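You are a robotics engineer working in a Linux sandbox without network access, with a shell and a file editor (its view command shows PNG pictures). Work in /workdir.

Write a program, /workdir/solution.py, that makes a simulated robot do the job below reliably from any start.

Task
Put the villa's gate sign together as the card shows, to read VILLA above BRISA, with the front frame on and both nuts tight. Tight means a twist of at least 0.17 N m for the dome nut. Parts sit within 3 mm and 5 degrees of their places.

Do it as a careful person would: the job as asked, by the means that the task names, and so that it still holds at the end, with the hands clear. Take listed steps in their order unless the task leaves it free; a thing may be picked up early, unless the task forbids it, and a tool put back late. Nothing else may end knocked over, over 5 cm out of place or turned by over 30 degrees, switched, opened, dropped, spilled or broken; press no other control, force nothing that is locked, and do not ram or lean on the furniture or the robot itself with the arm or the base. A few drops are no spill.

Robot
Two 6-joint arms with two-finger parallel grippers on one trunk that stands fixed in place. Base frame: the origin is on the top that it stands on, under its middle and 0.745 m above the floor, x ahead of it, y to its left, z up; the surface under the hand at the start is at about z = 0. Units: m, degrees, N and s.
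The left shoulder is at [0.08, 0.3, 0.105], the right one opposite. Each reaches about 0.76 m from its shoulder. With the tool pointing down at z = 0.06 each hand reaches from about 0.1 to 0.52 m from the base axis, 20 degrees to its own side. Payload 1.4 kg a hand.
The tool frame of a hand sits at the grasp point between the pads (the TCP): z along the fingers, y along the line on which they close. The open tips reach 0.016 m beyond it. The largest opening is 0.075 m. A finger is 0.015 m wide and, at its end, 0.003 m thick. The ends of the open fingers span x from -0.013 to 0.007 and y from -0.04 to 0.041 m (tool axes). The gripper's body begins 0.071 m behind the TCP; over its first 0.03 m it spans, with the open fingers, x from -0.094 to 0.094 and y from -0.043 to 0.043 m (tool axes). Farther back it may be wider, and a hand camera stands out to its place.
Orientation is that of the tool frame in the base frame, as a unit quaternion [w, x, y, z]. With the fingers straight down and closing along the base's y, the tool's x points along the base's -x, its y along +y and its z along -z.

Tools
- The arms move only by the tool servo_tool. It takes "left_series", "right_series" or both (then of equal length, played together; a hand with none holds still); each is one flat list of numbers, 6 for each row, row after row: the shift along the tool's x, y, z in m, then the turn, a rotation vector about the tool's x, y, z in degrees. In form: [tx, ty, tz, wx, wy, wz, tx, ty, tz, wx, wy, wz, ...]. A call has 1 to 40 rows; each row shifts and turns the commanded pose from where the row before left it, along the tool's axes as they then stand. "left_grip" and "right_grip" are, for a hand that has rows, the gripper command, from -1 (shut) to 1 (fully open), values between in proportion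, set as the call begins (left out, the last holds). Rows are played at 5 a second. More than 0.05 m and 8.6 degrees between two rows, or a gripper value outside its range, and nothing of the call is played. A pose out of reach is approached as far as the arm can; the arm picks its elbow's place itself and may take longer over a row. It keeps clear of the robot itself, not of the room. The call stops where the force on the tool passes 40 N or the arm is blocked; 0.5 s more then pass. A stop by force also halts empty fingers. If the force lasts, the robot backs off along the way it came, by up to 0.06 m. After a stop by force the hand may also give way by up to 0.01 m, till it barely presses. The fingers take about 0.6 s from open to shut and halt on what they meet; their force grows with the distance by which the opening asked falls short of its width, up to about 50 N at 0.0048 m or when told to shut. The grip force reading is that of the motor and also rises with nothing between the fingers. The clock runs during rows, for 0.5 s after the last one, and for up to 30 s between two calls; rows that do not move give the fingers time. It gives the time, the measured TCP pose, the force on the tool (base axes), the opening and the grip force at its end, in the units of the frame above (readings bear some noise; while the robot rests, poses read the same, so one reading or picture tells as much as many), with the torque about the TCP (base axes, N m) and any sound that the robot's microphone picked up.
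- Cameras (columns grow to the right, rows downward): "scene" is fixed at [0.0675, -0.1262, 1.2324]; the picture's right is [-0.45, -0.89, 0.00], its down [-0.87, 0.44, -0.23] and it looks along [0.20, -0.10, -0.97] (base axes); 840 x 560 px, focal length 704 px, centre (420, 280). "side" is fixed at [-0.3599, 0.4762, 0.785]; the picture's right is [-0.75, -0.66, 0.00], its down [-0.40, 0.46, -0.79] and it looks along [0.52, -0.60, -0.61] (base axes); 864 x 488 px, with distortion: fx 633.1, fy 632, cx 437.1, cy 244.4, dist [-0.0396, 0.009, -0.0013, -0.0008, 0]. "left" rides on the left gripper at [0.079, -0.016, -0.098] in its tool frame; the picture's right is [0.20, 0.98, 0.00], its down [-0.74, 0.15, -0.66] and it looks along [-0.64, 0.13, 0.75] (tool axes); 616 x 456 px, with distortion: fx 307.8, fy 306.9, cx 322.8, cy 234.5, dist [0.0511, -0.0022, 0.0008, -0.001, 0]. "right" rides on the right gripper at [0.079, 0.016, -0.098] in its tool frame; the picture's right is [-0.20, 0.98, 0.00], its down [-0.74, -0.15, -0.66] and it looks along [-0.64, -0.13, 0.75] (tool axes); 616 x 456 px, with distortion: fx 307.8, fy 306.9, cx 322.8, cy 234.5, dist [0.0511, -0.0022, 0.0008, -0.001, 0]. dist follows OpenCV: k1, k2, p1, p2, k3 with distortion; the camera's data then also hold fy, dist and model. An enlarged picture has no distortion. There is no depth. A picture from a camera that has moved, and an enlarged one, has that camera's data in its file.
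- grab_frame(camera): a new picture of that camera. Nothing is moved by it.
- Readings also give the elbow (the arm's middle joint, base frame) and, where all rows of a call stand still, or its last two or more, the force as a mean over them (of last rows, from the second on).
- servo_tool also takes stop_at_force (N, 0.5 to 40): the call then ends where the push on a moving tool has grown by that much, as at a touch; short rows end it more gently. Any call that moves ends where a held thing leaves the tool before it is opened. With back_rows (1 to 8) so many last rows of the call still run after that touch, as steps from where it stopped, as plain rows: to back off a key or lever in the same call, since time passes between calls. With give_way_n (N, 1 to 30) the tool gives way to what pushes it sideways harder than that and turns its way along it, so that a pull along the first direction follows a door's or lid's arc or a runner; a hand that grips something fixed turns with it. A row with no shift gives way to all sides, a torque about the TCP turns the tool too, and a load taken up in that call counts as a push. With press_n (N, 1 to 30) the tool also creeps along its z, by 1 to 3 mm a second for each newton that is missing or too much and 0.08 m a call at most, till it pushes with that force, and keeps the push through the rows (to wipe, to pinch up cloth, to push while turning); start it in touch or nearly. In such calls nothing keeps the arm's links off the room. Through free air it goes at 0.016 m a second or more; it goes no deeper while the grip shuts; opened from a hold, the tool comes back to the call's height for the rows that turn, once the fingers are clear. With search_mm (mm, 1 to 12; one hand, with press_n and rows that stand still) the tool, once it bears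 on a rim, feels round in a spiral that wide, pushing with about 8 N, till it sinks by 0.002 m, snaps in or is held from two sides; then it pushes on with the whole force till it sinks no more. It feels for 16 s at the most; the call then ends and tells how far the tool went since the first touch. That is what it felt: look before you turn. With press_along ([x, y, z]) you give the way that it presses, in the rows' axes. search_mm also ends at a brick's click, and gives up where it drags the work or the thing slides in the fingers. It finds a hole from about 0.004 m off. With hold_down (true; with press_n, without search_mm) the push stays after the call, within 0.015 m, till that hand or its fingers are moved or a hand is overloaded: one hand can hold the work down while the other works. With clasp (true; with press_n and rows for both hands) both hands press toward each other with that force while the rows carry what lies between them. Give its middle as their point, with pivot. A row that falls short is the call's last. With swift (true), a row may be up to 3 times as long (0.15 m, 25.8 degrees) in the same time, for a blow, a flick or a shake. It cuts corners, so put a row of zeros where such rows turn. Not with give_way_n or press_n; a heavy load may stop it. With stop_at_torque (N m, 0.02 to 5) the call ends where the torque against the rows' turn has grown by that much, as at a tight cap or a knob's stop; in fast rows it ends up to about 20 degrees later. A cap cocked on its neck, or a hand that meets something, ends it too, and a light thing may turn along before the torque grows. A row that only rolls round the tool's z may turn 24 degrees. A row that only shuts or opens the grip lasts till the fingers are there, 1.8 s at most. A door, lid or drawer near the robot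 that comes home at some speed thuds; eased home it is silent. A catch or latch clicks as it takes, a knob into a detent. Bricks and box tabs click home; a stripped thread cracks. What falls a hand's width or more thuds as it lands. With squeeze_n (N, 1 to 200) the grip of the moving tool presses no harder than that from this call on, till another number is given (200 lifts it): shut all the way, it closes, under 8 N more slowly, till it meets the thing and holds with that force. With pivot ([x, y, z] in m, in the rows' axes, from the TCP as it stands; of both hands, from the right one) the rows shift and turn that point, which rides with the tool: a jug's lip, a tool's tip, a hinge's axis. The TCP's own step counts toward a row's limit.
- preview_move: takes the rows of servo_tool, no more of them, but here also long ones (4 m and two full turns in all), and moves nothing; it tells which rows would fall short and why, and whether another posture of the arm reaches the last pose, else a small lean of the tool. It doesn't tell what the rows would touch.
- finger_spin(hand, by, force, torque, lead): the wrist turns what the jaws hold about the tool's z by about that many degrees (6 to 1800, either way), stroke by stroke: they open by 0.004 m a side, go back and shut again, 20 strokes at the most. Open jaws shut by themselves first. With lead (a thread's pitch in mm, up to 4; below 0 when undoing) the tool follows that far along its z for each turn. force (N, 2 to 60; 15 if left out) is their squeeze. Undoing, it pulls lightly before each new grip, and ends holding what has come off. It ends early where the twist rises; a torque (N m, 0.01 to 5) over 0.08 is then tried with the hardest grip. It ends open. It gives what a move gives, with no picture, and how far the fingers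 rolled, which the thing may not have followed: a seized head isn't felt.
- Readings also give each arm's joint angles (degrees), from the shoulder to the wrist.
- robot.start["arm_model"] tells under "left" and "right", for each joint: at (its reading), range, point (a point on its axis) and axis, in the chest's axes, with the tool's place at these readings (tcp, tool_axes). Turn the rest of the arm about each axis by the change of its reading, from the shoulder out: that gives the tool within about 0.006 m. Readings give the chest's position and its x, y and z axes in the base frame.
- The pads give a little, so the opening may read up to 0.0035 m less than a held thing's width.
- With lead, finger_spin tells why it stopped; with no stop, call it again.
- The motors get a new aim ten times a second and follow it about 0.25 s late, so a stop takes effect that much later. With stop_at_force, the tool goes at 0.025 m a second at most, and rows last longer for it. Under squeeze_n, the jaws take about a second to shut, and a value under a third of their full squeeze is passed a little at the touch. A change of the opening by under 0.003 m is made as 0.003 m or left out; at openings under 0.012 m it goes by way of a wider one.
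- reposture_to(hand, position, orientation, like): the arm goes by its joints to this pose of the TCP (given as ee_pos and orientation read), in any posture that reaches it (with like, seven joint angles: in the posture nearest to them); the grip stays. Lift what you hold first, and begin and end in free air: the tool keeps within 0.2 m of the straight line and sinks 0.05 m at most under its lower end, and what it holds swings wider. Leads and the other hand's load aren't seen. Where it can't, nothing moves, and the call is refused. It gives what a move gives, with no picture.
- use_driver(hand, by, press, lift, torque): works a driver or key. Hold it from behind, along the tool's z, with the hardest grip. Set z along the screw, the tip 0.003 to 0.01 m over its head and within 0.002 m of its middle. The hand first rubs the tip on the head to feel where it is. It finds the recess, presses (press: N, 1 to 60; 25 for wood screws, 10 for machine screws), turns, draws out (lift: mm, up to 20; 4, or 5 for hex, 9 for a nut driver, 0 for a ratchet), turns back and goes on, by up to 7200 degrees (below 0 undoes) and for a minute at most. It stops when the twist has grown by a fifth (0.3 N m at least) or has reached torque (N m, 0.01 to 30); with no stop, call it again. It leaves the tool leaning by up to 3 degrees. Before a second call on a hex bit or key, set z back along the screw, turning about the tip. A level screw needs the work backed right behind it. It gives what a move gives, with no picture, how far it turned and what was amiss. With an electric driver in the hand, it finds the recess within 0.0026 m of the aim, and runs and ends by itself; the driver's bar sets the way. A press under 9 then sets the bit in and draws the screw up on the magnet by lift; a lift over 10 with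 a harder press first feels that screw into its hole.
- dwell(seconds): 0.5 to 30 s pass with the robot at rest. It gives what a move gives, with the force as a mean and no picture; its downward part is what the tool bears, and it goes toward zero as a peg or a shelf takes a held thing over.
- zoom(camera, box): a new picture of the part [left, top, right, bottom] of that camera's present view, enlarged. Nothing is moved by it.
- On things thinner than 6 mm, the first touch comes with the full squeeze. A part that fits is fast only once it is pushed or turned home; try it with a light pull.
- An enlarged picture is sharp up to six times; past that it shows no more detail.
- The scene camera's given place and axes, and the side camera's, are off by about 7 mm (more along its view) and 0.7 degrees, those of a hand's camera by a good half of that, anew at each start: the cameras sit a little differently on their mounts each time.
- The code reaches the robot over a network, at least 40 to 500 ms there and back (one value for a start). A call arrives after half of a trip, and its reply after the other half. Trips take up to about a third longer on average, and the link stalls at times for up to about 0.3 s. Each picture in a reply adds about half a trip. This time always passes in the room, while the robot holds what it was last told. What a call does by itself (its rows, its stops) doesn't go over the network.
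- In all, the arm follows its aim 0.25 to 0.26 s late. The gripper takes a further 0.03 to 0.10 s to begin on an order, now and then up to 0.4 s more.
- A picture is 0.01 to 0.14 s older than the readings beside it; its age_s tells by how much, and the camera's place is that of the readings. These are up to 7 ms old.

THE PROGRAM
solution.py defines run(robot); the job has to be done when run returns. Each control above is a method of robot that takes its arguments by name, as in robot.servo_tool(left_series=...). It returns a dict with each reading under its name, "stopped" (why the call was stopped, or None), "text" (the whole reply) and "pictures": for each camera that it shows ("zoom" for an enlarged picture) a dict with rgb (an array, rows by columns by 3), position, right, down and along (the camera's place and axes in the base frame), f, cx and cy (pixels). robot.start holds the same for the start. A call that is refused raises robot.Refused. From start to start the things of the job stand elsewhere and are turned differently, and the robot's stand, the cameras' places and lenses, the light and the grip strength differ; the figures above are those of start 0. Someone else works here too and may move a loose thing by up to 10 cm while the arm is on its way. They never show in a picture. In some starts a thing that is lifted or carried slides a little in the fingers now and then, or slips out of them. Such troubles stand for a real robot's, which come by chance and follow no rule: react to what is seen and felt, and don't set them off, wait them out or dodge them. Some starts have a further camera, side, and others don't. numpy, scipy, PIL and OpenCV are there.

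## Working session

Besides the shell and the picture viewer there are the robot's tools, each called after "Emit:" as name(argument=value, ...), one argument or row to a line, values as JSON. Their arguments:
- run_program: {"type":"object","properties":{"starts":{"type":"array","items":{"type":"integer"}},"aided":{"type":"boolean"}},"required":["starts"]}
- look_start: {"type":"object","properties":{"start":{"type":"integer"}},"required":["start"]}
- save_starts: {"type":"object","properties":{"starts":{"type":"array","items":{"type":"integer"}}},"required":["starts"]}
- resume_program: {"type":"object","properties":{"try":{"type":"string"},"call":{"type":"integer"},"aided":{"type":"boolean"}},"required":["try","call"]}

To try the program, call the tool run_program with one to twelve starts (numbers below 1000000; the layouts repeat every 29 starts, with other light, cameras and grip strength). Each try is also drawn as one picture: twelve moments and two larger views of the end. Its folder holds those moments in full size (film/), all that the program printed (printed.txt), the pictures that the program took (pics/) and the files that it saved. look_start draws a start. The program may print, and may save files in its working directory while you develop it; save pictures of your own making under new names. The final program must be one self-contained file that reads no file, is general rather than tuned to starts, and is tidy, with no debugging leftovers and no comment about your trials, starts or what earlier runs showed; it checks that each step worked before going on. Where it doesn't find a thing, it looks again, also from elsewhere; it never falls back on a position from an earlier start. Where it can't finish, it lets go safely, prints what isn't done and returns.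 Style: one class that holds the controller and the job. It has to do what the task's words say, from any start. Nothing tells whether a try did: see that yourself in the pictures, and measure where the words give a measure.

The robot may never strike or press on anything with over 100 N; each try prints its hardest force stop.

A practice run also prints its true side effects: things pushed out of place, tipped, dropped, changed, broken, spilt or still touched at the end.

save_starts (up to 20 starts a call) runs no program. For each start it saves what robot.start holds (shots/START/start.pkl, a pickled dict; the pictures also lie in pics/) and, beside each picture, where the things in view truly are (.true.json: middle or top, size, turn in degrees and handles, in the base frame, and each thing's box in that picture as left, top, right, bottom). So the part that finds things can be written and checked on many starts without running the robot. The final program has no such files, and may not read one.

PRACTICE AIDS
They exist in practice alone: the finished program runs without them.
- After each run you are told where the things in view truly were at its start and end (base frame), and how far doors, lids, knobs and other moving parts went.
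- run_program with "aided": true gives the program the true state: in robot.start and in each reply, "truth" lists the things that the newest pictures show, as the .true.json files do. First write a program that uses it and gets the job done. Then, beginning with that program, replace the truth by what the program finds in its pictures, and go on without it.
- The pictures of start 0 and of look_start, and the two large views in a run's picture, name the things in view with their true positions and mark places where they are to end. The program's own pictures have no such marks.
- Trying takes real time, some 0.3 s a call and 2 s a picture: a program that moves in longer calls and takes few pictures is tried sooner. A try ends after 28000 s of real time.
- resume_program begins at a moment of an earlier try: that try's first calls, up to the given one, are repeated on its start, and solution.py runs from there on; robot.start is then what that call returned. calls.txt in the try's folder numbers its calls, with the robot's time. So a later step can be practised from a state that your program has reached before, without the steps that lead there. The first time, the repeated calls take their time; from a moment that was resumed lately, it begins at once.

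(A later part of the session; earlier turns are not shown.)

```bash
cd /workdir; cat parts/d_class.py | head -520
```

```text
# ---------------------------------------------------------------- the controller

# Doubt about an arm before it has seen anything: joint zeros, place of its base, place of its fingertips.
ARM_DOUBT = np.r_[np.full(6, 1.5 * DEG), 12, 12, 4, 0.8 * DEG, 0.8 * DEG, DEG, 1, 1, 1]
ODD = 25  # squared standard deviations beyond which a sighting is not believed
# Every joint ends a move coming from the side of RUN_UP, so that friction and backlash always leave the same lag.
RUN_UP = np.array([1.2, -1.2, -1.6, 2.4, 1.2, 1.2]) * DEG
FRICTION = np.sign(RUN_UP) * 0.25 * DEG
LIFTING = np.array([False, True, True, True, False, False])
PARKED = np.array([142, 15, 72, 82, 90, 0]) * DEG
RAISED = np.array([0, 0, 90, 83, 90, 0]) * DEG
LOOKOUTS = [(swing, -100) for swing in (100, 55, 10, -35, -70)] + [(swing, 90) for swing in (-65, -25, 15, 55, 95)]
UNITS = np.array([1000, 1000, 1000, DEG, DEG, DEG])


class GateSign:
    """A step that goes wrong, is refused or has no solution raises; the job then lets go, surveys and carries on."""

    def __init__(self, robot):
        self.robot, self.reading = robot, dict(robot.start)
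        self.troubles = RuntimeError, ValueError, LookupError, cv2.error, robot.Refused
        self.lens = dict(robot.start["pictures"])
        self.mount = {hand: inverse(self.read_pose(hand)) @ camera_pose(self.lens[hand]) for hand in SIDE}
        self.errors = {hand: np.zeros(len(ARM_DOUBT)) for hand in SIDE}
        self.doubt = {hand: np.diag(ARM_DOUBT ** 2) for hand in SIDE}
        self.aim = {hand: self.joints(hand) for hand in SIDE}
        self.lag = {hand: np.zeros(6) for hand in SIDE}
        self.trail = dict.fromkeys(SIDE)
        self.calibrated, self.oriented, self.parked = set(), set(), set()
        self.feet = dict.fromkeys(SIDE, np.zeros(2))
        self.fixtures = robot_heights(self.feet)
        self.scenery = np.full_like(self.fixtures, np.nan)
        self.sign, self.rest, self.loose, self.held = None, None, [], None
        self.sign_found, self.frame_lifted = False, False
        self.tiles, self.framed, self.nuts = {}, False, {}
        self.ground, self.avoided, self.surveys = [], [], 0

    # ---- readings and the model of each arm

    def call(self, tool, **arguments):
        reply = getattr(self.robot, tool)(**arguments)
        self.reading.update(reply)
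        self.count = getattr(self, "count", 0) + 1  #D
        self.odd(reply)  #D
        return reply

    def read_pose(self, hand):
        w, x, y, z = self.reading[hand + "_orientation"]
        return pose(Rotation.from_quat([x, y, z, w]).as_matrix(), np.multiply(self.reading[hand + "_ee_pos"], 1000))

    def joints(self, hand):
        q = solve(hand, self.read_pose(hand))
        if np.isnan(q).any():
            q = np.delete(self.reading[hand + "_joint angles"], 2) * DEG
            if hand == "left":
                q = q * (-1, 1, 1, 1, -1, -1) + (0, 0, 0, 0, np.pi, 0)
        return q

    def opening(self, hand):
        return self.reading[hand + "_grip_width"] * 1000

    def true_pose(self, hand, q, errors=None):
        e = self.errors[hand] if errors is None else errors
        base = arm_base(hand) @ to_pose(e[..., 6:12]) @ inverse(arm_base(hand))
        return base @ forward(hand, q + e[..., :6]) @ pose(p=e[..., 12:])

    def joints_for(self, hand, T):
        e = self.errors[hand]
        base = arm_base(hand) @ inverse(to_pose(e[6:12])) @ inverse(arm_base(hand))
        return solve(hand, base @ T @ pose(p=-e[12:])) - e[:6]

    def tool(self, hand):
        return self.true_pose(hand, self.joints(hand))

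    def corrected(self, hand, errors, doubt, q, relative, mapped):
        """An arm's errors and doubt after it has seen a flat-lying part of the map, and how surprising that sight was.

        The part's place on the table is left out if it is too surprising, for then the part has been moved.
        """
        steps = np.diag(ARM_DOUBT) * 1e-3
        tools = self.true_pose(hand, q, errors + np.vstack([0 * ARM_DOUBT, steps]))
        miss = to_vector(inverse(mapped) @ tools @ relative)
        J = (miss[1:] - miss[0]).T / np.diag(steps)
        noise = np.diag(np.array([4, 4, 0.6, 0.35 * DEG, 0.35 * DEG, DEG]) ** 2)
        for rows in ([2, 3, 4], [0, 1, 5]):
            spread = np.linalg.inv(J[rows] @ doubt @ J[rows].T + noise[np.ix_(rows, rows)])
            surprise = min(miss[0, rows] @ spread @ miss[0, rows], ODD)
            if surprise == ODD:
                break
            gain = doubt @ J[rows].T @ spread
            change = -gain @ miss[0, rows]
            errors, doubt = errors + change, doubt - gain @ J[rows] @ doubt
            miss[0] += J @ change
        return errors, doubt, surprise

    def learn(self, hand, sightings):
        """Makes the arm's model anew from a few sightings, of which any one may be of a part that has been moved."""
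        trials = []
        for first in range(len(sightings)):
            errors, doubt, total = np.r_[np.zeros(6), self.feet[hand], np.zeros(7)], np.diag(ARM_DOUBT ** 2), 0
            for sighting in sightings[first:] + sightings[:first]:
                errors, doubt, surprise = self.corrected(hand, errors, doubt, *sighting)
                total += surprise
            trials.append((total, errors, doubt))
        self.trace(f"bearings {hand} {np.round([trial[0] for trial in trials])}")  #D
        _, self.errors[hand], self.doubt[hand] = min(trials, key=lambda trial: trial[0])

    # ---- moving

    def rows(self, hand, path):
        poses = forward(hand, np.vstack([self.aim[hand], path]))
        return to_vector(inverse(poses[:-1]) @ poses[1:]) / UNITS

    def play(self, hand, path, **options):
        """Leads the arm's command from where it is through joint postures. Tells whether a torque stop ended it."""
        rows = self.rows(hand, np.vstack([path, path[-1]]))
        self.parked.discard(hand)
        for chunk in np.array_split(rows, (len(rows) + 39) // 40):
            reply = self.call("servo_tool", **{hand + "_series": chunk.ravel().tolist()}, **options)
            stopped = reply["stopped"] or next((key for key in reply if "out of reach" in key), None)
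            if stopped:
                self.aim[hand] = self.joints(hand)
                if "left the tool" in stopped:
                    self.held = None
                if "stop_at_torque" in options and "torque" in stopped:
                    return True
                raise RuntimeError(f"the {hand} arm was stopped: {stopped}")
        self.aim[hand] = path[-1]
        return False

    def allowed(self, hand, stations, then=np.zeros((0, 6))):
        """Whether the robot would go through stations and on to further postures without coming too near itself."""
        path = self.densify(hand, [self.aim[hand], *stations], 12)
        path = np.vstack([path[np.unique(np.linspace(0, len(path) - 1, 39 - len(then)).round().astype(int))], then])
        if np.isnan(path).any():
            return False
        reply = self.call("preview_move", **{hand + "_series": self.rows(hand, path).ravel().tolist()})
        return not any("fall short" in key for key in reply)

    def densify(self, hand, stations, step):
        """Postures along straight joint paths after the first station, at most step mm apart, slow at both ends."""
        fine = np.vstack([np.linspace(a, b, 40) for a, b in zip(stations, stations[1:])])
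        poses = forward(hand, fine)
        shifts, turns = np.linalg.norm(to_vector(inverse(poses[:-1]) @ poses[1:]).reshape(-1, 2, 3), axis=2).T
        length = np.r_[0, np.cumsum(np.maximum(shifts, turns * step / (7 * DEG)) + 1e-9)]
        count = int(length[-1] / step) + 1
        paces = np.ones(count) if count < 3 else np.r_[0.35, 0.7, np.ones(count - 1), 0.7, 0.35]
        marks = np.cumsum(paces) / paces.sum() * length[-1]
        return np.stack([np.interp(marks, length, column) for column in fine.T], 1)

    def posture(self, hand, T):
        q = self.joints_for(hand, T)
        if leeway(q) < 0.5 * DEG:
            raise RuntimeError(f"a pose is out of the {hand} arm's reach")
        return q

    def arrive(self, hand, stations, step, trust, **options):
        """Goes through stations to a last one, by way of the run-up, and notes how far the joints stay behind."""
        goal = stations[-1]
        start = np.clip(goal + RUN_UP, JOINT_LOW, JOINT_HIGH)
        path = self.densify(hand, [self.aim[hand], *stations[:-1], start], step)
        self.play(hand, np.vstack([path, goal + np.outer((1, 0.6, 0.25, 0), start - goal)]), **options)
        self.trace(f"lag {np.round((goal - self.joints(hand)) / DEG, 2)} was {np.round(self.lag[hand] / DEG, 2)}")  #D
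        change = np.clip(goal - self.joints(hand) - self.lag[hand], -1.5 * DEG, 1.5 * DEG)
        self.lag[hand] = np.clip(self.lag[hand] + trust * change, -3.5 * DEG, 3.5 * DEG)

    def steer(self, hand, target):
        """A short move through free air to a true tool pose."""
        self.arrive(hand, [self.posture(hand, target) + self.lag[hand]], 12, 0.5)

    def sink(self, hand, target):
        """Goes straight down to a true tool pose, or until something holds the soft arm up. Returns the height left."""
        goal = self.posture(hand, target)
        reverses = (goal - self.joints(hand)) * RUN_UP > 0
        goal = np.where(LIFTING, goal + self.lag[hand] + 2 * FRICTION * reverses, self.aim[hand] + FRICTION)
        self.play(hand, self.densify(hand, [np.where(LIFTING, self.aim[hand], goal), goal], 4))
        self.trace(f"sunk to {v6(inverse(target) @ self.tool(hand))}")  #D
        return self.height_over(hand, target)

    def nudge(self, hand, *shifts):
        """Shifts the command by each of a few small offsets from where it is now."""
        change = [self.posture(hand, pose(p=offset) @ self.tool(hand)) - self.joints(hand) for offset in shifts]
        self.play(hand, self.aim[hand] + np.array(change))

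    def tip_height(self, hand):
        return apply(self.tool(hand), [(0, 0, TIP)])[0, 2]

    def height_over(self, hand, target):
        return self.tip_height(hand) - apply(target, [(0, 0, TIP)])[0, 2]

    def miss(self, hand, target, lever):
        """How far the fingertips, or what they hold at a lever's length, are from a target. Height counts for less."""
        here, there = self.tool(hand) @ shift(z=TIP), target @ shift(z=TIP)
        tilt_x, tilt_y, yaw = to_vector(here @ inverse(there))[3:]
        x, y, z = here[:3, 3] - there[:3, 3]
        return max(np.hypot(x, y), abs(z) / 2.5, lever * abs(yaw), lever * np.hypot(tilt_x, tilt_y) / 2)

    @staticmethod
    def jaws(hand, opening):
        return {} if opening is None else {hand + "_grip": float(opening / 37.5 - 1)}

    def grip(self, hand, opening, rows=3, squeeze=200):
        self.call("servo_tool", **{hand + "_series": [0.0] * 6 * rows}, **self.jaws(hand, opening), squeeze_n=squeeze)

    def room(self, hand, q, heights, points):
        """The least spare height under the hand and the forearm in each posture."""
        _, fore, wrist, _ = links(hand, q + self.errors[hand][:6])
        arm = np.concatenate([apply(fore, FOREARM_BODY), apply(wrist, WRIST_BODY)], -2)
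        gripper = apply(self.true_pose(hand, q), points)
        return np.minimum(headroom(heights, gripper, HAND_MARGIN), headroom(heights, arm, 10))

    def routes(self, hand, goal, opening=None):
        """A few routes to a posture, as lists of stations: first the lowest that keep the hand and its load clear."""
        heights, now = self.heights([self.held], 12), self.joints(hand)
        points = hand_points(max(self.opening(hand), opening or 0), self.opening(hand))
        routes = []
        for rises in sorted(product((0, 0.15, 0.35, 0.65, 1), repeat=2), key=sum):
            stations = [q + rise * (RAISED - q) * (0, 1, 1, 1, 1, 0) for q, rise in zip((now, goal + RUN_UP), rises)]
            stations.append(goal)
            path = self.densify(hand, [now] + stations, 8)
            spare = self.room(hand, path, heights, points)
            if self.held:
                load = apply(self.true_pose(hand, path) @ self.held["hold"], UNDERSIDE[self.held["kind"]])
                spare = np.minimum(spare, headroom(heights, load))
            routes.append((np.maximum(12 - spare, 0).sum(), stations))
        routes.sort(key=lambda route: route[0])
        self.trace(f"routes {hand} {np.round(goal / DEG)} worst {routes[0][0]:.0f}")  #D
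        return [stations for cost, stations in routes[:6] if cost <= 1.5 * routes[0][0] + 20]

    def travel(self, hand, goal, opening=None):
        """A long move. Where the robot allows no route, the arm first goes back along its last one.

        The command drifts with every call, so before and after a long move it is reckoned from the readings.
        """
        for trail in (self.trail[hand], None):
            self.aim[hand] = self.joints(hand)
            routes = self.routes(hand, goal, opening)
            route = next((route for route in routes if self.allowed(hand, route)), None)
            if route or trail is None:
                break
            back = trail[np.abs(trail - self.aim[hand]).max(1).argmin()::-1]
            self.trace(f"retrace {len(back)}")  #D
            self.play(hand, self.densify(hand, [self.aim[hand], *back], 24))
        route = route or routes[0]
        self.trail[hand] = np.vstack([self.aim[hand], self.densify(hand, [self.aim[hand], *route], 24)])
        self.arrive(hand, route, 24 if self.held else 36, 1, **self.jaws(hand, opening))
        self.aim[hand], self.lag[hand] = self.joints(hand) - FRICTION, -FRICTION

    def park(self, hand):
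        if hand not in self.parked:
            self.travel(hand, PARKED * (SIDE[hand], 1, 1, 1, 1, 1), 75)
            self.parked.add(hand)

    def swing(self, hand, degrees, roll=0):
        """Holds the hand high up, turned to its own side."""
        self.travel(hand, RAISED + np.array([degrees, 0, 0, 0, 0, roll]) * SIDE[hand] * DEG, 75)

    def take_turn(self, hand):
        for other in SIDE:
            if other != hand:
                self.park(other)

    @staticmethod
    def above(T, height):
        """A tool pose lifted straight up at first, and then along the tool's axis."""
        return shift(z=min(height, 18)) @ T @ shift(z=-max(height - 18, 0))

    def rise(self, hand, lift=HOVER):
        """Lifts the hand off its work, as far as it reaches."""
        goals = self.joints_for(hand, np.array([self.above(self.tool(hand), z) for z in np.linspace(0, lift, 6)]))
        goals = goals[np.logical_and.accumulate(leeway(goals) > 0)]
        if len(goals) > 1:
            offset = np.where(LIFTING, self.lag[hand] + 2 * FRICTION, self.aim[hand] - self.joints(hand))
            self.play(hand, np.vstack([goals[0], self.densify(hand, list(goals), 10)]) + offset)

    # ---- looking

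    def eye(self, camera):
        return self.tool(camera) @ self.mount[camera] if camera in SIDE else camera_pose(self.lens[camera])

    def look(self, camera, centre=None, radius=None):
        """An undistorted picture of a camera's whole field, or enlarged round a point."""
        lens = self.lens[camera]
        size = np.array(lens["rgb"].shape[1::-1], float)
        middle, half = size / 2, size / 2
        if centre is not None:
            uv, depth = project({**lens, "pose": self.eye(camera)}, [centre])
            half = size / 2 * np.clip(radius * lens["f"] / depth[0] / (size[1] / 2), 0.15, 1)
            middle = np.clip(uv[0], half, size - half)
        window = np.round(np.r_[middle - half, middle + half]).astype(int).tolist()
        view = make_view(self.call("zoom", camera=camera, box=window)["pictures"]["zoom"], self.eye(camera))
        if camera in SIDE and camera in self.calibrated:
            return masked(view, [apply(self.tool(camera), block) for block in hand_blocks(self.opening(camera))])
        return view

    def calibrate(self, hand):
        """Finds where the hand's camera really sits, from the outline of its open fingers."""
        view = self.look(hand, apply(self.tool(hand), [(0, 0, -5)])[0], 58)
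        view["pose"] = self.mount[hand]
        model = partial(finger_edges, opening=self.opening(hand))
        T, share, count = locate(view, model, np.eye(4), 12, (5, 5, 5, 0.3, 0.3, 0.3))
        self.note(f"fingers {hand} {v6(T)} {share:.2f} {count}", view, [(model, T)])  #D
        if share > 0.8 and count > 60:
            self.mount[hand] = inverse(T) @ self.mount[hand]
            self.calibrated.add(hand)

    def model(self, part):
        if part["kind"] == "toppled nut":
            return partial(nut_edges, tilt=part["tilt"])
        return EDGES.get(part["kind"], self.sign_model)

    def find(self, view, part, guess, radius, slack):
        """Locates a part in a view.

        On the sign, the frame may lie askew on the studs, and its plain outline cannot be told from the sign's.
        """
        if part["kind"] != "frame":
            return locate(view, self.model(part), guess, radius, slack)
        distance = gap(guess, self.sign["pose"])
        askew = [guess @ shift(z=STUD_TOP - BOSS_TOP) @ turn(0, roll * DEG) for roll in (10, -10)]
        fits = [locate_face(view, T, radius, slack) for T in [guess] + askew * bool(distance < 100 and radius > 8)]
        return best_fit(fits if distance < 12 else fits + [locate(view, frame_edges, guess, radius, slack)])

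    @staticmethod
    def slack(kind, aside, up, tilt, yaw):
        """How far a fit may leave its guess. A nut is too small and too round to tell its own height and tilt."""
        if kind in NUTS:
            up, tilt, yaw = 0.15, 0.01, 0.01 if kind == "nut" else yaw
        return aside, aside, up, tilt, tilt, yaw

    def uncluttered(self, view, look, cover=None):
        """The view without the iron that hides a tile, or that could be taken for the frame."""
        if look == "frame":
            return masked(view, [apply(self.sign["pose"], prism(shape, 0, BOSS_TOP)) for shape in SIGN_IRON])
        return view if cover is None else masked(view, part_blocks("frame", cover))

    def identify(self, camera, look, guess):
        """Takes a close look at a likely place. Returns the part that lies there, if any."""
        near, kind, heights = camera in SIDE, look.split()[0], self.things(self.loose)

        def settled(T):
            return level(T, guess[2, 3]) if kind == "sign" or look == "frame on rest" else resting(heights, kind, T)

        cover = next((part["pose"] for part in self.loose
                      if part["kind"] == "frame" and look == "tile" and gap(part["pose"], guess) < 170), None)
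        view = self.uncluttered(self.look(camera, guess[:3, 3], RADIUS[kind] + 25), look, cover)
        again = spot(view, look, guess[2, 3], np.repeat(guess[:2, 3], 2) + (-16, 16, -16, 16))
        starts = [guess] + [settled(T) for _, T in again[:1]]
        lean = 6 if starts[-1][2, 3] > 0 and look != "frame on rest" else 3 if near else 0.5
        slack = self.slack(kind, 6, 15 if cover is None else 3, lean, 6)
        T, share, count = best_fit(self.find(view, {"kind": kind}, start, 6 + lean, slack) for start in starts)
        model = self.model({"kind": kind})  #D
        tilt = 0
        if kind == "nut":
            *other, angle, hole = locate_toppled(view, T)
            self.trace(f"upright {share:.2f} {count} toppled {other[1]:.2f} {other[2]} tilt {angle / DEG:.0f} hole {hole:.2f}")  #D
            odds = 0.7 if hole > 0.5 else 1.25 if angle < 105 * DEG else 2.5
            if angle > 70 * DEG and other[1] * other[2] > odds * share * count:
                kind, tilt, (T, share, count) = "toppled nut", angle, other
                model = self.model({"kind": kind, "tilt": tilt})  #D
        letter, lead, likeness = read_letter(view, T) if kind == "tile" else (None, 1, 1)
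        self.note(f"seen {look} {letter} {v6(T)} share {share:.2f} {count} letter {likeness:.2f} {lead:.2f}", view, [(model, T)])  #D
        if share < 0.4 or count < (60 if kind == "frame" else 25) or likeness < 0.55 or lead < 0.05:
            return None
        eye, z = view["pose"][:3, 3], settled(T)[2, 3]
        T[:3, 3] = eye + (T[:3, 3] - eye) * (eye[2] - z) / (eye[2] - T[2, 3])
        T = settled(T)
        exact = not near and kind not in NUTS and cover is None and (T[2, 3] == 0 or look == "frame on rest")
        return {"kind": kind, "letter": letter, "tilt": tilt, "pose": T, "mapped": T if exact else None,
                "cover": None if cover is None or T[2, 3] > 0 else inverse(T) @ cover}

    def missing(self):
        """What has still to be found: kinds of parts, and letters for the tiles."""
        wanted = Counter(WORDS[row][i] for row, i in product(range(2), range(5)) if (row, i) not in self.tiles)
        wanted.update(sign=not self.sign_found, frame=not self.framed, nut=2 - len(self.nuts))
        return wanted - Counter(part["letter"] or part["kind"].split()[-1] for part in self.loose)

    def guesses(self, camera, view, look):
        """Places in a view that are worth a closer look for a part."""
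        kind = look.split()[0]
        if kind == "frame" and self.frame_lifted == (look == "frame on rest"):
            return []
        if look == "frame on sign":
            return [self.sign["pose"] @ shift(z=BOSS_TOP)] * (camera == "scene")
        if look.endswith("on sign"):
            places = spot(view, look, WALL_TOP, np.repeat(self.sign["pose"][:2, 3], 2) + (-125, 125, -125, 125))
        else:
            places = spot(self.uncluttered(view, look), look, REST_TOP * (look == "frame on rest"), TABLE)
        known = [self.sign["pose"]] if kind == "sign" and self.sign else []
        self.trace(f"spots {look} {[(round(float(a), 2), *T[:2, 3].round().astype(int).tolist()) for a, T in places[:4]]}")  #D
        return known + [T for likeness, T in places[:16 if kind == "tile" else 5] if likeness > 0.34 or look == "frame"]

    def find_feet(self):
        """Puts the robot itself on the map where the scene camera shows it, since that camera is a little off."""
        view, found = self.look("scene"), {}
        for hand in SIDE:
            guess = level(arm_base(hand)) @ turn(2, np.pi * (hand == "left"))
            T, share, count = locate(view, foot_edges, guess, 45, (20, 20, 0.1, 0.01, 0.01, 1))
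            if share > 0.65 and count > 25:
                found[hand] = (T - guess)[:2, 3]
        if found:
            self.feet = {hand: found.get(hand, sum(found.values()) / len(found)) for hand in SIDE}
        self.trace(f"feet {self.feet}")  #D
        for hand in SIDE:
            self.errors[hand][6:8] = self.feet[hand]

    def wants(self, kind):
        return any(key == kind or (kind == "tile" and key in LETTERS) for key in self.missing())

    def taken(self, look):
        """Places where a part of this look is already known to be, or cannot be."""
        kind = look.split()[0]
        mounted = {"tile": list(self.tiles.values()), "nut": [shift(STUD_X * end) for end in self.nuts]}.get(kind, [])
        mounted += [np.eye(4)] * (look == "frame on rest")
        return ([part["pose"] for part in self.loose if part["kind"].endswith(kind)]
                + [self.sign["pose"] @ T for T in mounted])

    def search(self, camera):
        """Adds what a camera shows to the map and to the list of parts."""
        view = self.look(camera)
        for look in LOOKS:
            kind = look.split()[0]
            for guess in self.guesses(camera, view, look) if self.wants(kind) and (self.sign or kind == "sign") else []:
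                taken = self.taken(look)
                if not self.wants(kind) or any(gap(guess, T) < (45 if camera in SIDE else 9) for T in taken):
                    continue
                part = self.identify(camera, look, guess)
                if not part or any(gap(part["pose"], T) <= 9 for T in taken):
                    continue
                if kind == "sign":
                    self.sign, self.sign_found = {**part, "mapped": part["pose"]}, True
                elif (part["letter"] or kind) in self.missing():
                    self.loose.append(part)
                    self.ground.append(part["pose"][:2, 3])
                    self.rest = part["pose"] if look == "frame on rest" else self.rest
        frames = [part["pose"] for part in self.loose if part["kind"] == "frame"]
        chart = scenery(view, self.sign and self.sign["pose"], frames + [self.rest] * (self.rest is not None))
        self.scenery = np.where(np.isnan(self.scenery), chart, self.scenery)

    def survey(self):
        """Finds the sign and the loose parts afresh, looking on from other places as long as something is missing."""
        for hand in SIDE:
            self.park(hand)
            if hand not in self.calibrated:
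                self.calibrate(hand)
        if not self.surveys:
            self.find_feet()
        self.fixtures, self.loose, self.sign_found = robot_heights(self.feet), [], False
        if self.sign:
            self.sign["pose"] = self.sign["mapped"]
        self.search("scene")
        for degrees in (75, 30):
            if self.missing() or len(self.calibrated) < 2:
                for hand in SIDE:
                    self.swing(hand, degrees)
                    if hand not in self.calibrated:
                        self.calibrate(hand)
                self.search("scene")
        self.surveys += 1
        for hand in SIDE:
            if self.sign_found and hand not in self.oriented:
                self.get_bearings(hand)
        for hand, (degrees, roll) in product(SIDE, LOOKOUTS):
            if self.missing():
                self.take_turn(hand)
                self.swing(hand, degrees + 12 * (self.surveys % 3), roll)
                self.search(hand)
        self.note(f"survey: missing {dict(self.missing())}", chart=True)  #D
        if not self.sign_found:
            raise RuntimeError("the sign is not found")

    def surroundings(self):
        """A map of how high the robot, the pots and the card stand. What no camera has shown counts as a pot."""
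        return np.maximum(self.fixtures, np.nan_to_num(self.scenery, nan=POT_TOP))

    def things(self, without):
        """A map of how high the things of the job stand, leaving out some loose parts."""
        heights = np.zeros_like(self.fixtures)
        for part in self.loose:
            if not any(part is other for other in without):
                for shape in SHAPES[part["kind"]]:
                    top = apply(part["pose"], prism(shape, 0, HEIGHT[part["kind"]]))[:, 2].max()
                    paint(heights, part["pose"], shape, max(top, HEIGHT[part["kind"]]), 0)
        if self.rest is not None:
            paint(heights, self.rest, rectangle(-61, 61, -78, 78), REST_TOP, 0)
        if self.sign:
            T = level(self.sign["pose"])
            for shape in SIGN_SHAPES:
                paint(heights, T, shape, PLATE_TOP, 0)
            for end in (1, -1):
                radius, top = (13, STUD_TOP + 15) if end in self.nuts else (4, STUD_TOP)
                paint(heights, T, disc(STUD_X * end, 0, radius), top, 0)
            for tile in self.tiles.values():
                paint(heights, T @ tile, TILE_SHAPE * 0.94, PLATE_TOP + TILE_TOP, 0)
            if len(self.tiles) == 10:
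                paint(heights, T, rectangle(-80, 80, -66, 66), PLATE_TOP + TILE_TOP, 0)
            for shape in FRAME_SHAPES * self.framed:
                paint(heights, T, shape, NUT_SEAT, 0)
        return heights

    def heights(self, without=(), margin=2):
        kernel = cv2.getStructuringElement(cv2.MORPH_ELLIPSE, (2 * margin // CELL | 1,) * 2)
        return np.maximum(cv2.dilate(np.maximum(self.things(without), self.fixtures), kernel), self.surroundings())

    def sight(self, hand, part, radius, view=None):
        """Renews a part's pose, in the frame of this arm's model, from its own camera. Returns the sighting."""
        kind, rough = part["kind"], radius > 8
        model = self.model(part)  #D
        T = guess = part["pose"]
        view = whole = view or self.look(hand, T[:3, 3], RADIUS[kind] + radius + 4)
        yaw = 5 if rough else 0.5
        up, tilt = (1.2, 0.5) if kind == "sign" and radius < 30 else (radius, yaw)
        if part["cover"] is not None:
            up, tilt = (2, 0.7) if rough else (0.5, 0.3)
        slack = self.slack(kind, radius, min(up, 20), tilt, yaw)
        for reach in (radius, 4) if rough and part["cover"] is not None else (radius,):
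            if part["cover"] is not None:
                view = masked(whole, part_blocks("frame", T @ part["cover"]))
```

```bash
cd /workdir; sed -n 520,860p parts/d_class.py
```

```text
                view = masked(whole, part_blocks("frame", T @ part["cover"]))
            T, share, count = self.find(view, part, T, reach, slack)
        if share < 0.7 and radius > 30:
            bounds = np.repeat(guess[:2, 3], 2) + (-radius, radius, -radius, radius)
            places = [pose(guess[:3, :3], S[:3, 3]) for look in LOOKS if look.startswith(kind)
                      for _, S in spot(view, look, guess[2, 3], bounds)[:2]]
            T, share, count = best_fit([(T, share, count)] + [self.find(view, part, S, 12, slack) for S in places])
        self.note(f"sight {kind} moved {v6(inverse(part['pose']) @ T)} {share:.2f} {count}", view, [(model, T)])  #D
        letter = read_letter(view, T)[0] if kind == "tile" and rough else None
        if share < 0.45 or count < 20 or letter not in (part["letter"], None):
            raise RuntimeError(f"the {kind} is not where it was")
        sighting = self.joints(hand), inverse(self.tool(hand)) @ T, part["mapped"]
        if 8 < radius < 30 and part["mapped"] is not None:
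            errors, doubt, _ = self.corrected(hand, self.errors[hand], self.doubt[hand], *sighting)
            self.errors[hand], self.doubt[hand] = errors, doubt
        part["pose"] = self.tool(hand) @ sighting[1]
        return sighting

    def sign_model(self, eye):
        """The edges of the sign with what has been put on it."""
        edges = [sign_edges(eye, self.framed)]
        points, along, colour = tile_edges(eye)
        inner = np.flatnonzero((np.abs(points[:, 0]) < 14) & (np.abs(points[:, 1]) < 26))[::2]
        edges += [(apply(T, points[inner]), along[inner] @ T[:3, :3].T, colour[inner]) for T in self.tiles.values()]
        return merged(edges)

    def hover(self, hand, goal, height, tolerance, look, lever=30):
        """Comes to rest over a goal, again and again until a look shows the hand to be close enough."""
        for attempt in range(8):
            self.steer(hand, self.above(goal(), height))
            look()
            self.trace(f"hover {height}: miss {self.miss(hand, self.above(goal(), height), lever):.2f} {v6(inverse(self.above(goal(), height) @ shift(z=TIP)) @ self.tool(hand) @ shift(z=TIP))}")  #D
            if self.miss(hand, self.above(goal(), height), lever) < tolerance * (1 + attempt / 6):
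                return
        raise RuntimeError("the hand does not settle over its goal")

    # ---- planning

    def effort(self, hand, poses, grasps, heights, fingers, spare):
        """What it costs to use each grasp (columns) on a part at each pose (rows); infinite where it cannot be done."""
        tools = poses[:, None] @ np.array([grasp["tool"] for grasp in grasps])
        points = np.array([grasp[fingers] for grasp in grasps])
        cost = np.zeros(tools.shape[:2])
        for height in (HOVER, 0, 18, 32):
            rows, columns = np.nonzero(np.isfinite(cost))
            q = self.joints_for(hand, self.above(tools[rows, columns], height))
            free = leeway(q) / DEG
            fine = free > spare
            fine[fine] = self.room(hand, q[fine], heights, points[columns[fine]]) > -0.5
            strain = 12 / np.maximum(free, 1) + np.maximum(q[:, 2] / DEG - 136, 0)
            cost[rows, columns] = np.where(fine, np.maximum(cost[rows, columns], strain), np.inf)
        for other, T, penalty in self.avoided:
            if other == hand:
                cost[(np.abs(tools - T)[..., :3, :3].max((-1, -2)) < 0.1) & (gap(tools, T) < 10)] += penalty
        return cost

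    def penalty(self, hand, T):
        """What it costs that the robot may refuse to come so near itself as a tool pose needs."""
        route = self.routes(hand, self.posture(hand, self.above(T, HOVER)))[0]
        for margin, cost in ((7, 0), (2, 10)):
            postures = self.joints_for(hand, np.array([pose(p=offset) @ self.above(T, height) for height in (15, 0)
                                                       for offset in box((-margin, margin), (-margin, margin))]))
            if self.allowed(hand, route, np.vstack([route[-1] + RUN_UP, postures[:4] + RUN_UP, postures])):
                return cost
        return np.inf

    def plan(self, part, goals, heights, extra):
        """The best next move of a part: (cost, hand, grasp, pose, whether that pose is a goal or only on the way)."""
        grasps, moves, picks, ends = GRASPS[part["kind"]], [], {}, {}
        own = np.array([grasp["cost"] for grasp in grasps])
        barred = [0 if grasp["mounts"] else np.inf for grasp in grasps]
        for hand in SIDE:
            picks[hand] = own + self.effort(hand, part["pose"][None], grasps, heights, "points", 4)[0]
            end = self.effort(hand, goals, grasps, heights, "closed", 4) + barred
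            ends[hand] = own + end.min(0) + extra[hand]
            i = (picks[hand] + ends[hand]).argmin()
            moves.append((picks[hand][i] + ends[hand][i], hand, grasps[i], goals[end[:, i].argmin()], True))
        return min(moves, key=lambda move: move[0]), picks, ends

    def detour(self, part, goals, heights, picks, ends):
        """The best move of a part to a pose on the table from which its goal is easier to reach."""
        grasps, stages, moves = GRASPS[part["kind"]], self.stages(part, heights), [(np.inf,)]

        def best_few(costs, count):
            return [i for i in np.argsort(costs)[:count] if np.isfinite(costs[i]) and len(stages)]

        onward = 40 + np.maximum(*(gap(stages, arm_base(hand)) for hand in SIDE)) / 30
        for hand in SIDE:
            chosen = best_few(ends[hand], 4)
            if chosen:
                cost = 2 * self.effort(hand, stages, [grasps[i] for i in chosen], heights, "points", 12)
                onward = np.minimum(onward, (cost + [ends[hand][i] + grasps[i]["cost"] for i in chosen]).min(1))
        onward += 6 + (gap(stages, part["pose"]) + gap(stages, goals[0])) / 250
        for hand in SIDE:
            for i in best_few(picks[hand], 4):
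                cost = picks[hand][i] + self.effort(hand, stages, [grasps[i]], heights, "points", 8)[:, 0] + onward
                moves.append((cost.min(), hand, grasps[i], stages[cost.argmin()], False))
        return min(moves, key=lambda move: move[0])

    def stages(self, part, heights):
        """Poses on the bare table, among the robot and the parts, where a part can be set down for a new grasp."""
        clear = cv2.distanceTransform((heights == 0).astype(np.uint8), cv2.DIST_L2, 5) * CELL
        hull = cv2.convexHull(np.float32([T[:2, 3] for T in (self.sign["pose"], *map(arm_base, SIDE))] + self.ground))
        spots = plane_grid(90, 540, -620, 620, 30).reshape(-1, 3)
        spots = spots[(height_at(clear, spots) > RADIUS[part["kind"]] + 22) & (np.hypot(*spots.T[:2]) > 200)]
        spots = [p for p in spots if cv2.pointPolygonTest(hull, p[:2].tolist(), False) > 0
                 and all(gap(pose(p=p), arm_base(hand)) > 190 for hand in SIDE)]
        return np.array([flat(x, y, yaw * DEG) for x, y, _ in spots for yaw in range(0, 360, 30)]).reshape(-1, 4, 4)

    # ---- handling

    def get_bearings(self, hand):
        """Looks at a few parts from well above, so that the arm's model is good before the hand goes low."""
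        heights, sightings = self.heights(margin=40), []
        parts = [part for part in [self.sign] + self.loose if part["mapped"] is not None]
        for part in sorted(parts, key=lambda part: abs(gap(part["mapped"], arm_base(hand)) - 300)):
            if len(sightings) == 4 or any(gap(part["mapped"], T) < 110 for *_, T in sightings):
                continue
            q = self.joints_for(hand, flat(*part["mapped"][:2, 3], np.arange(0, 360, 20) * DEG, 85) @ DOWN)
            fine = (leeway(q) > 5 * DEG) & (self.room(hand, np.nan_to_num(q), heights, hand_points(75, 75)) > 25)
            if fine.any():
                self.take_turn(hand)
                with suppress(RuntimeError):
                    self.travel(hand, q[fine][np.abs(q[fine, 5] - (len(sightings) - 1.5) * 40 * DEG).argmin()], 75)
                    sightings.append(self.sight(hand, {**part, "pose": part["mapped"]}, 60))
        if sightings:
            self.learn(hand, sightings)
            self.oriented.add(hand)

    def pick(self, hand, part, grasp):
        """Takes a part up, unless a close look shows a nut to lie otherwise than was thought, or the frame to be on."""
        def goal():
            return part["pose"] @ grasp["tool"]

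        self.travel(hand, self.posture(hand, self.above(goal(), HOVER)), grasp["opening"])
        seen = self.identify(hand, "nut", part["pose"]) if part["kind"] in NUTS else None
        if seen and abs(seen["tilt"] - part["tilt"]) > 20 * DEG:
            return part.update(seen)
        if part["kind"] == "frame" and gap(part["pose"], self.sign["pose"]) < 6 and self.check_frame(hand, part, 25):
            return
        self.sight(hand, part, 25)
        part["mapped"], extra = None, 0
        for attempt in range(4):
            self.hover(hand, goal, 15, 1.2, lambda: self.sight(hand, part, 5))
            left = self.sink(hand, shift(z=-extra) @ goal()) - extra
            if abs(left) < 1.6 + 0.3 * attempt:
                break
            extra = np.clip(extra + left / 2, -2, 2)
        else:
            raise RuntimeError(f"the fingers do not get down to the {part['kind']}")
        self.grip(hand, 0, 4)
        part.update(hand=hand, width=self.opening(hand), grasp=grasp, hold=inverse(grasp["tool"]))
        self.note(f"gripped {self.opening(hand):.1f} force {self.reading[hand + '_finger_force']}")  #D
        if not grasp["width"] - 4.5 < part["width"] < grasp["width"] + 1.5:
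            self.grip(hand, grasp["opening"])
            raise RuntimeError(f"the fingers did not close on the {part['kind']}")
        self.held = part
        self.frame_lifted |= part["kind"] == "frame"
        if part["cover"] is not None:
            self.draw_out(hand, part)
        self.rise(hand)
        self.check_hold(hand, self.look(hand, (self.tool(hand) @ part["hold"])[:3, 3], RADIUS[part["kind"]] + 8), 5)

    def draw_out(self, hand, part):
        """Slides a tile out from under the end of the frame, which juts out over its rest."""
        frame, part["cover"] = part["pose"] @ part["cover"], None
        heights = np.zeros_like(self.fixtures)
        for shape in FRAME_SHAPES:
            paint(heights, frame, shape, 1, 5)
        away = frame[:3, 0] * np.sign((inverse(frame) @ part["pose"])[0, 3])
        face = apply(part["pose"], box(np.linspace(-15, 15, 5), np.linspace(-29, 29, 8)))
        steps = [step for step in range(5, 60, 5) if height_at(heights, face + away * (step - 5)).any()]
        if steps:
            self.nudge(hand, *[away * step + (0, 0, 3) for step in steps])

    def check_hold(self, hand, view, radius):
        """Measures how the held part sits in the fingers. Returns the view with that part masked."""
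        part, tool = self.held, self.tool(hand)
        kind, model = part["kind"], self.model(part)
        if self.opening(hand) < part["width"] - 3:
            self.held = None
            raise RuntimeError(f"the {kind} has slipped out of the fingers")
        slack = self.slack(kind, *[radius / 2] * 4)
        same = fit(view, model, tool @ part["hold"], slack, (0.6, 0.6))
        T, share, count = locate(view, model, tool @ part["hold"], radius, slack)
        if count < 1.05 * same[2]:
            T, share, count = same
        if share < 0.6 and kind not in NUTS:
            swings = shift(z=12) @ turn(1, np.array([0, 8, -8, 16, -16, 28, -28]) * DEG) @ shift(z=-12)
            fits = [locate(view, model, tool @ swing @ part["hold"], 10, (5,) * 6) for swing in swings]
            T, share, count = best_fit([(T, share, count)] + fits)
        self.note(f"hold {kind} changed {v6(inverse(tool @ part['hold']) @ T)} {share:.2f} {count}", view, [(model, T)])  #D
        if share < 0.4:
            raise RuntimeError(f"the {kind} is not seen in the fingers")
        part["hold"] = inverse(tool) @ T
        x, y, z, *angles = to_vector(part["grasp"]["tool"] @ part["hold"])
        if np.linalg.norm(angles) > 12 * DEG or abs(z) > 3.5 + 4 * (kind == "frame") or np.hypot(x, y) > 12:
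            raise RuntimeError(f"the {kind} has slid in the fingers")
        return masked(view, part_blocks(kind, T))

    def release(self, hand, extra):
        part, self.held = self.held, None
        part["pose"] = self.tool(hand) @ part["hold"]
        self.grip(hand, min(part["width"] + extra, 75))
        self.rise(hand)

    def set_down(self, hand, T):
        """Puts the held part on the bare table."""
        part = self.held
        goal = T @ inverse(part["hold"])
        self.travel(hand, self.posture(hand, self.above(goal, HOVER)))
        self.steer(hand, self.above(goal, 28))
        if self.sink(hand, shift(z=-2) @ goal) > 6.5 and part["kind"] != "frame":
            paint(self.fixtures, T, disc(0, 0, RADIUS[part["kind"]]), TILE_TOP, 0)
            raise RuntimeError("something lies where the table was bare")
        self.release(hand, 12)
        if tilt_of(T) > DEG or part["kind"] == "frame":
            return self.survey()
        part["pose"] = level(part["pose"])
        self.sight(hand, part, 12)
        part["pose"] = level(part["pose"])

    def put_aside(self, hand):
        """Puts the held part on the nearest free place that its present hold allows."""
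        part = self.held
        self.rise(hand, max(HOVER + 15 - self.tip_height(hand), 0))
        heights = self.heights([part])
        stages = self.stages(part, heights)
        grasp = {"tool": inverse(part["hold"]), "points": hand_points(part["width"] + 12, part["width"])}
        if len(stages):
            cost = self.effort(hand, stages, [grasp], heights + 3 * np.sign(heights) - 3, "points", 6)[:, 0]
            cost += np.abs(gap(stages, self.sign["pose"]) - 270) / 15 + gap(stages, self.tool(hand)) / 100
            if np.isfinite(cost).any():
                self.set_down(hand, stages[cost.argmin()])

    def watch(self, hand, radius):
        """One picture that renews both the hold on the carried part and the pose of the sign."""
        self.sight(hand, self.sign, radius, self.check_hold(hand, self.look(hand), 3))

    def carry(self, hand, place, height=HOVER):
        """Brings the held part over a place on the sign."""
        self.sign["pose"] = self.sign["mapped"]
        self.travel(hand, self.posture(hand, self.above(self.tool_for(place), height)))
        self.watch(hand, 25)

    def hold_over(self, hand, place, height, tolerance, lever=30):
        """Brings the held part to rest at a height over a place on the sign, with both in view."""
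        self.hover(hand, lambda: self.tool_for(place), height, tolerance, lambda: self.watch(hand, 4), lever)

    def on_sign(self, hand):
        """Where the held part is in the sign's frame."""
        return inverse(self.sign["pose"]) @ self.tool(hand) @ self.held["hold"]

    def tips_over_load(self):
        """How high the fingertips are over the underside of what they hold."""
        return apply(inverse(self.held["hold"]), box((-5.6, 5.6), (0,), (TIP + 0.6,)))[:, 2].min()

    def tool_for(self, place):
        return self.sign["pose"] @ place @ inverse(self.held["hold"])

    # ---- the three steps of the job

    @staticmethod
    def slot_pose(slot, x=None):
        row, i = slot
        return shift((i - 2) * PITCH if x is None else x, ROW_Y * (1 - 2 * row), PLATE_TOP)

    def open_slots(self):
        """Rows are filled from an end, so that all their play is left for the last tile."""
        slots = []
        for row in (0, 1):
            empty = [i for i in range(5) if (row, i) not in self.tiles]
            slots += [(row, i) for i in sorted({empty[0], empty[-1]})] if empty else []
        return slots

    def slot_cost(self, slot):
        """Starting a row from its second end is a last resort, as its last tile then goes between two others."""
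        row, i = slot
        laid = [k for r, k in self.tiles if r == row]
        return 30 * (bool(laid) and i - 1 not in laid and i + 1 not in laid)

    def lay_tile(self, hand, slot, place):
        """Lowers the held tile into its row a little clear of its neighbour and then slides it up against that.

        A row's last tile that stays up on the end wall is pushed inward until the others have made room.
        """
        row, i = slot
        part = self.held
        low = max([T[0, 3] + 30 for (r, k), T in self.tiles.items() if r == row and k < i], default=15 - TRAY_END)
        high = min([T[0, 3] - 30 for (r, k), T in self.tiles.items() if r == row and k > i], default=TRAY_END - 15)
        left, right = (k in (-1, 5) or (row, k) in self.tiles for k in (i - 1, i + 1))
        outward = 1 if i > 2 else -1
        if left and right:
            offsets = (0.8, 1.8, 2.8, 0, -1) if i in (0, 4) else (0, 0.8, -0.8, 1.6, -1.6)
            entries = (low + high) / 2 + np.multiply(offsets, outward)
        else:
            entries = low + np.array([3, 5, 7]) if left else high - np.array([3, 5, 7])
        place = self.slot_pose(slot, entries[0])
        self.note(f"slot {slot} low {low:.2f} high {high:.2f}")  #D
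        self.carry(hand, place)
        self.hold_over(hand, place, 24, 3)
        for entry in entries:
            place = self.slot_pose(slot, entry)
            self.hold_over(hand, place, 12, 0.6 if left and right else 0.8)
            target = self.tool_for(shift(z=max(WALL_TOP - PLATE_TOP - self.tips_over_load(), 0)) @ place)
            if 1.8 <= self.sink(hand, target) < 5.8 and left and right:
                self.slide(hand, -9 * outward, (0, 0, 0, 0, 0))
                self.trace(f"wedged to {self.height_over(hand, target):.2f}")  #D
            if self.height_over(hand, target) < 1.8:
                break
        else:
            raise RuntimeError("the tile does not go down into its row")
        self.slide(hand, 0 if left == right else low - entry - 6 if left else high - entry + 6, (0, 0, 1, 2.5, 2.5))
        self.release(hand, 6)
        self.check_tile(hand, part, slot)

    def slide(self, hand, push, depths):
        """Pushes the held tile along its row and eases off again, with the command at a few depths on the way."""
        self.nudge(hand, *[self.sign["pose"][:3, :3] @ (push * share / 3, 0, -depth)
                           for share, depth in zip((1, 2, 3, 3, 2), depths)])

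    def check_tile(self, hand, part, slot):
        """Measures how the new tile and the others of its row lie."""
        view = self.look(hand)
        self.sight(hand, self.sign, 6, view)
        neighbours = [(other, T) for other, T in self.tiles.items() if other[0] == slot[0]]
        for other, guess in [(slot, self.slot_pose(slot))] + neighbours:
            T, share, count = locate(view, laid_tile_edges, self.sign["pose"] @ guess, 4, (3, 3, 1.5, 2, 0.7, 3))
            T = inverse(self.sign["pose"]) @ T
            off = to_vector(inverse(self.slot_pose(other)) @ T)
            self.note(f"tile {other} off {off / (1, 1, 1, DEG, DEG, DEG)} {share:.2f} {count}", view if other == slot else None, [(laid_tile_edges, self.sign["pose"] @ T)])  #D
            seen = share > 0.5 and count > 40
            if seen and (np.abs(off) < (3.2, 1.5, 1.6, 2.8 * DEG, 4 * DEG, 3 * DEG)).all():
                self.tiles[other] = level(T, PLATE_TOP)
            elif seen or other == slot:
                self.tiles.pop(other, None)
                raise RuntimeError("a tile does not lie flat in its place")
        self.loose = [other for other in self.loose if other is not part]

    def fit_frame(self, hand, _, place):
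        """Lowers the held frame until both its eyes are well down the studs, lets go and checks that it lies flat."""
```

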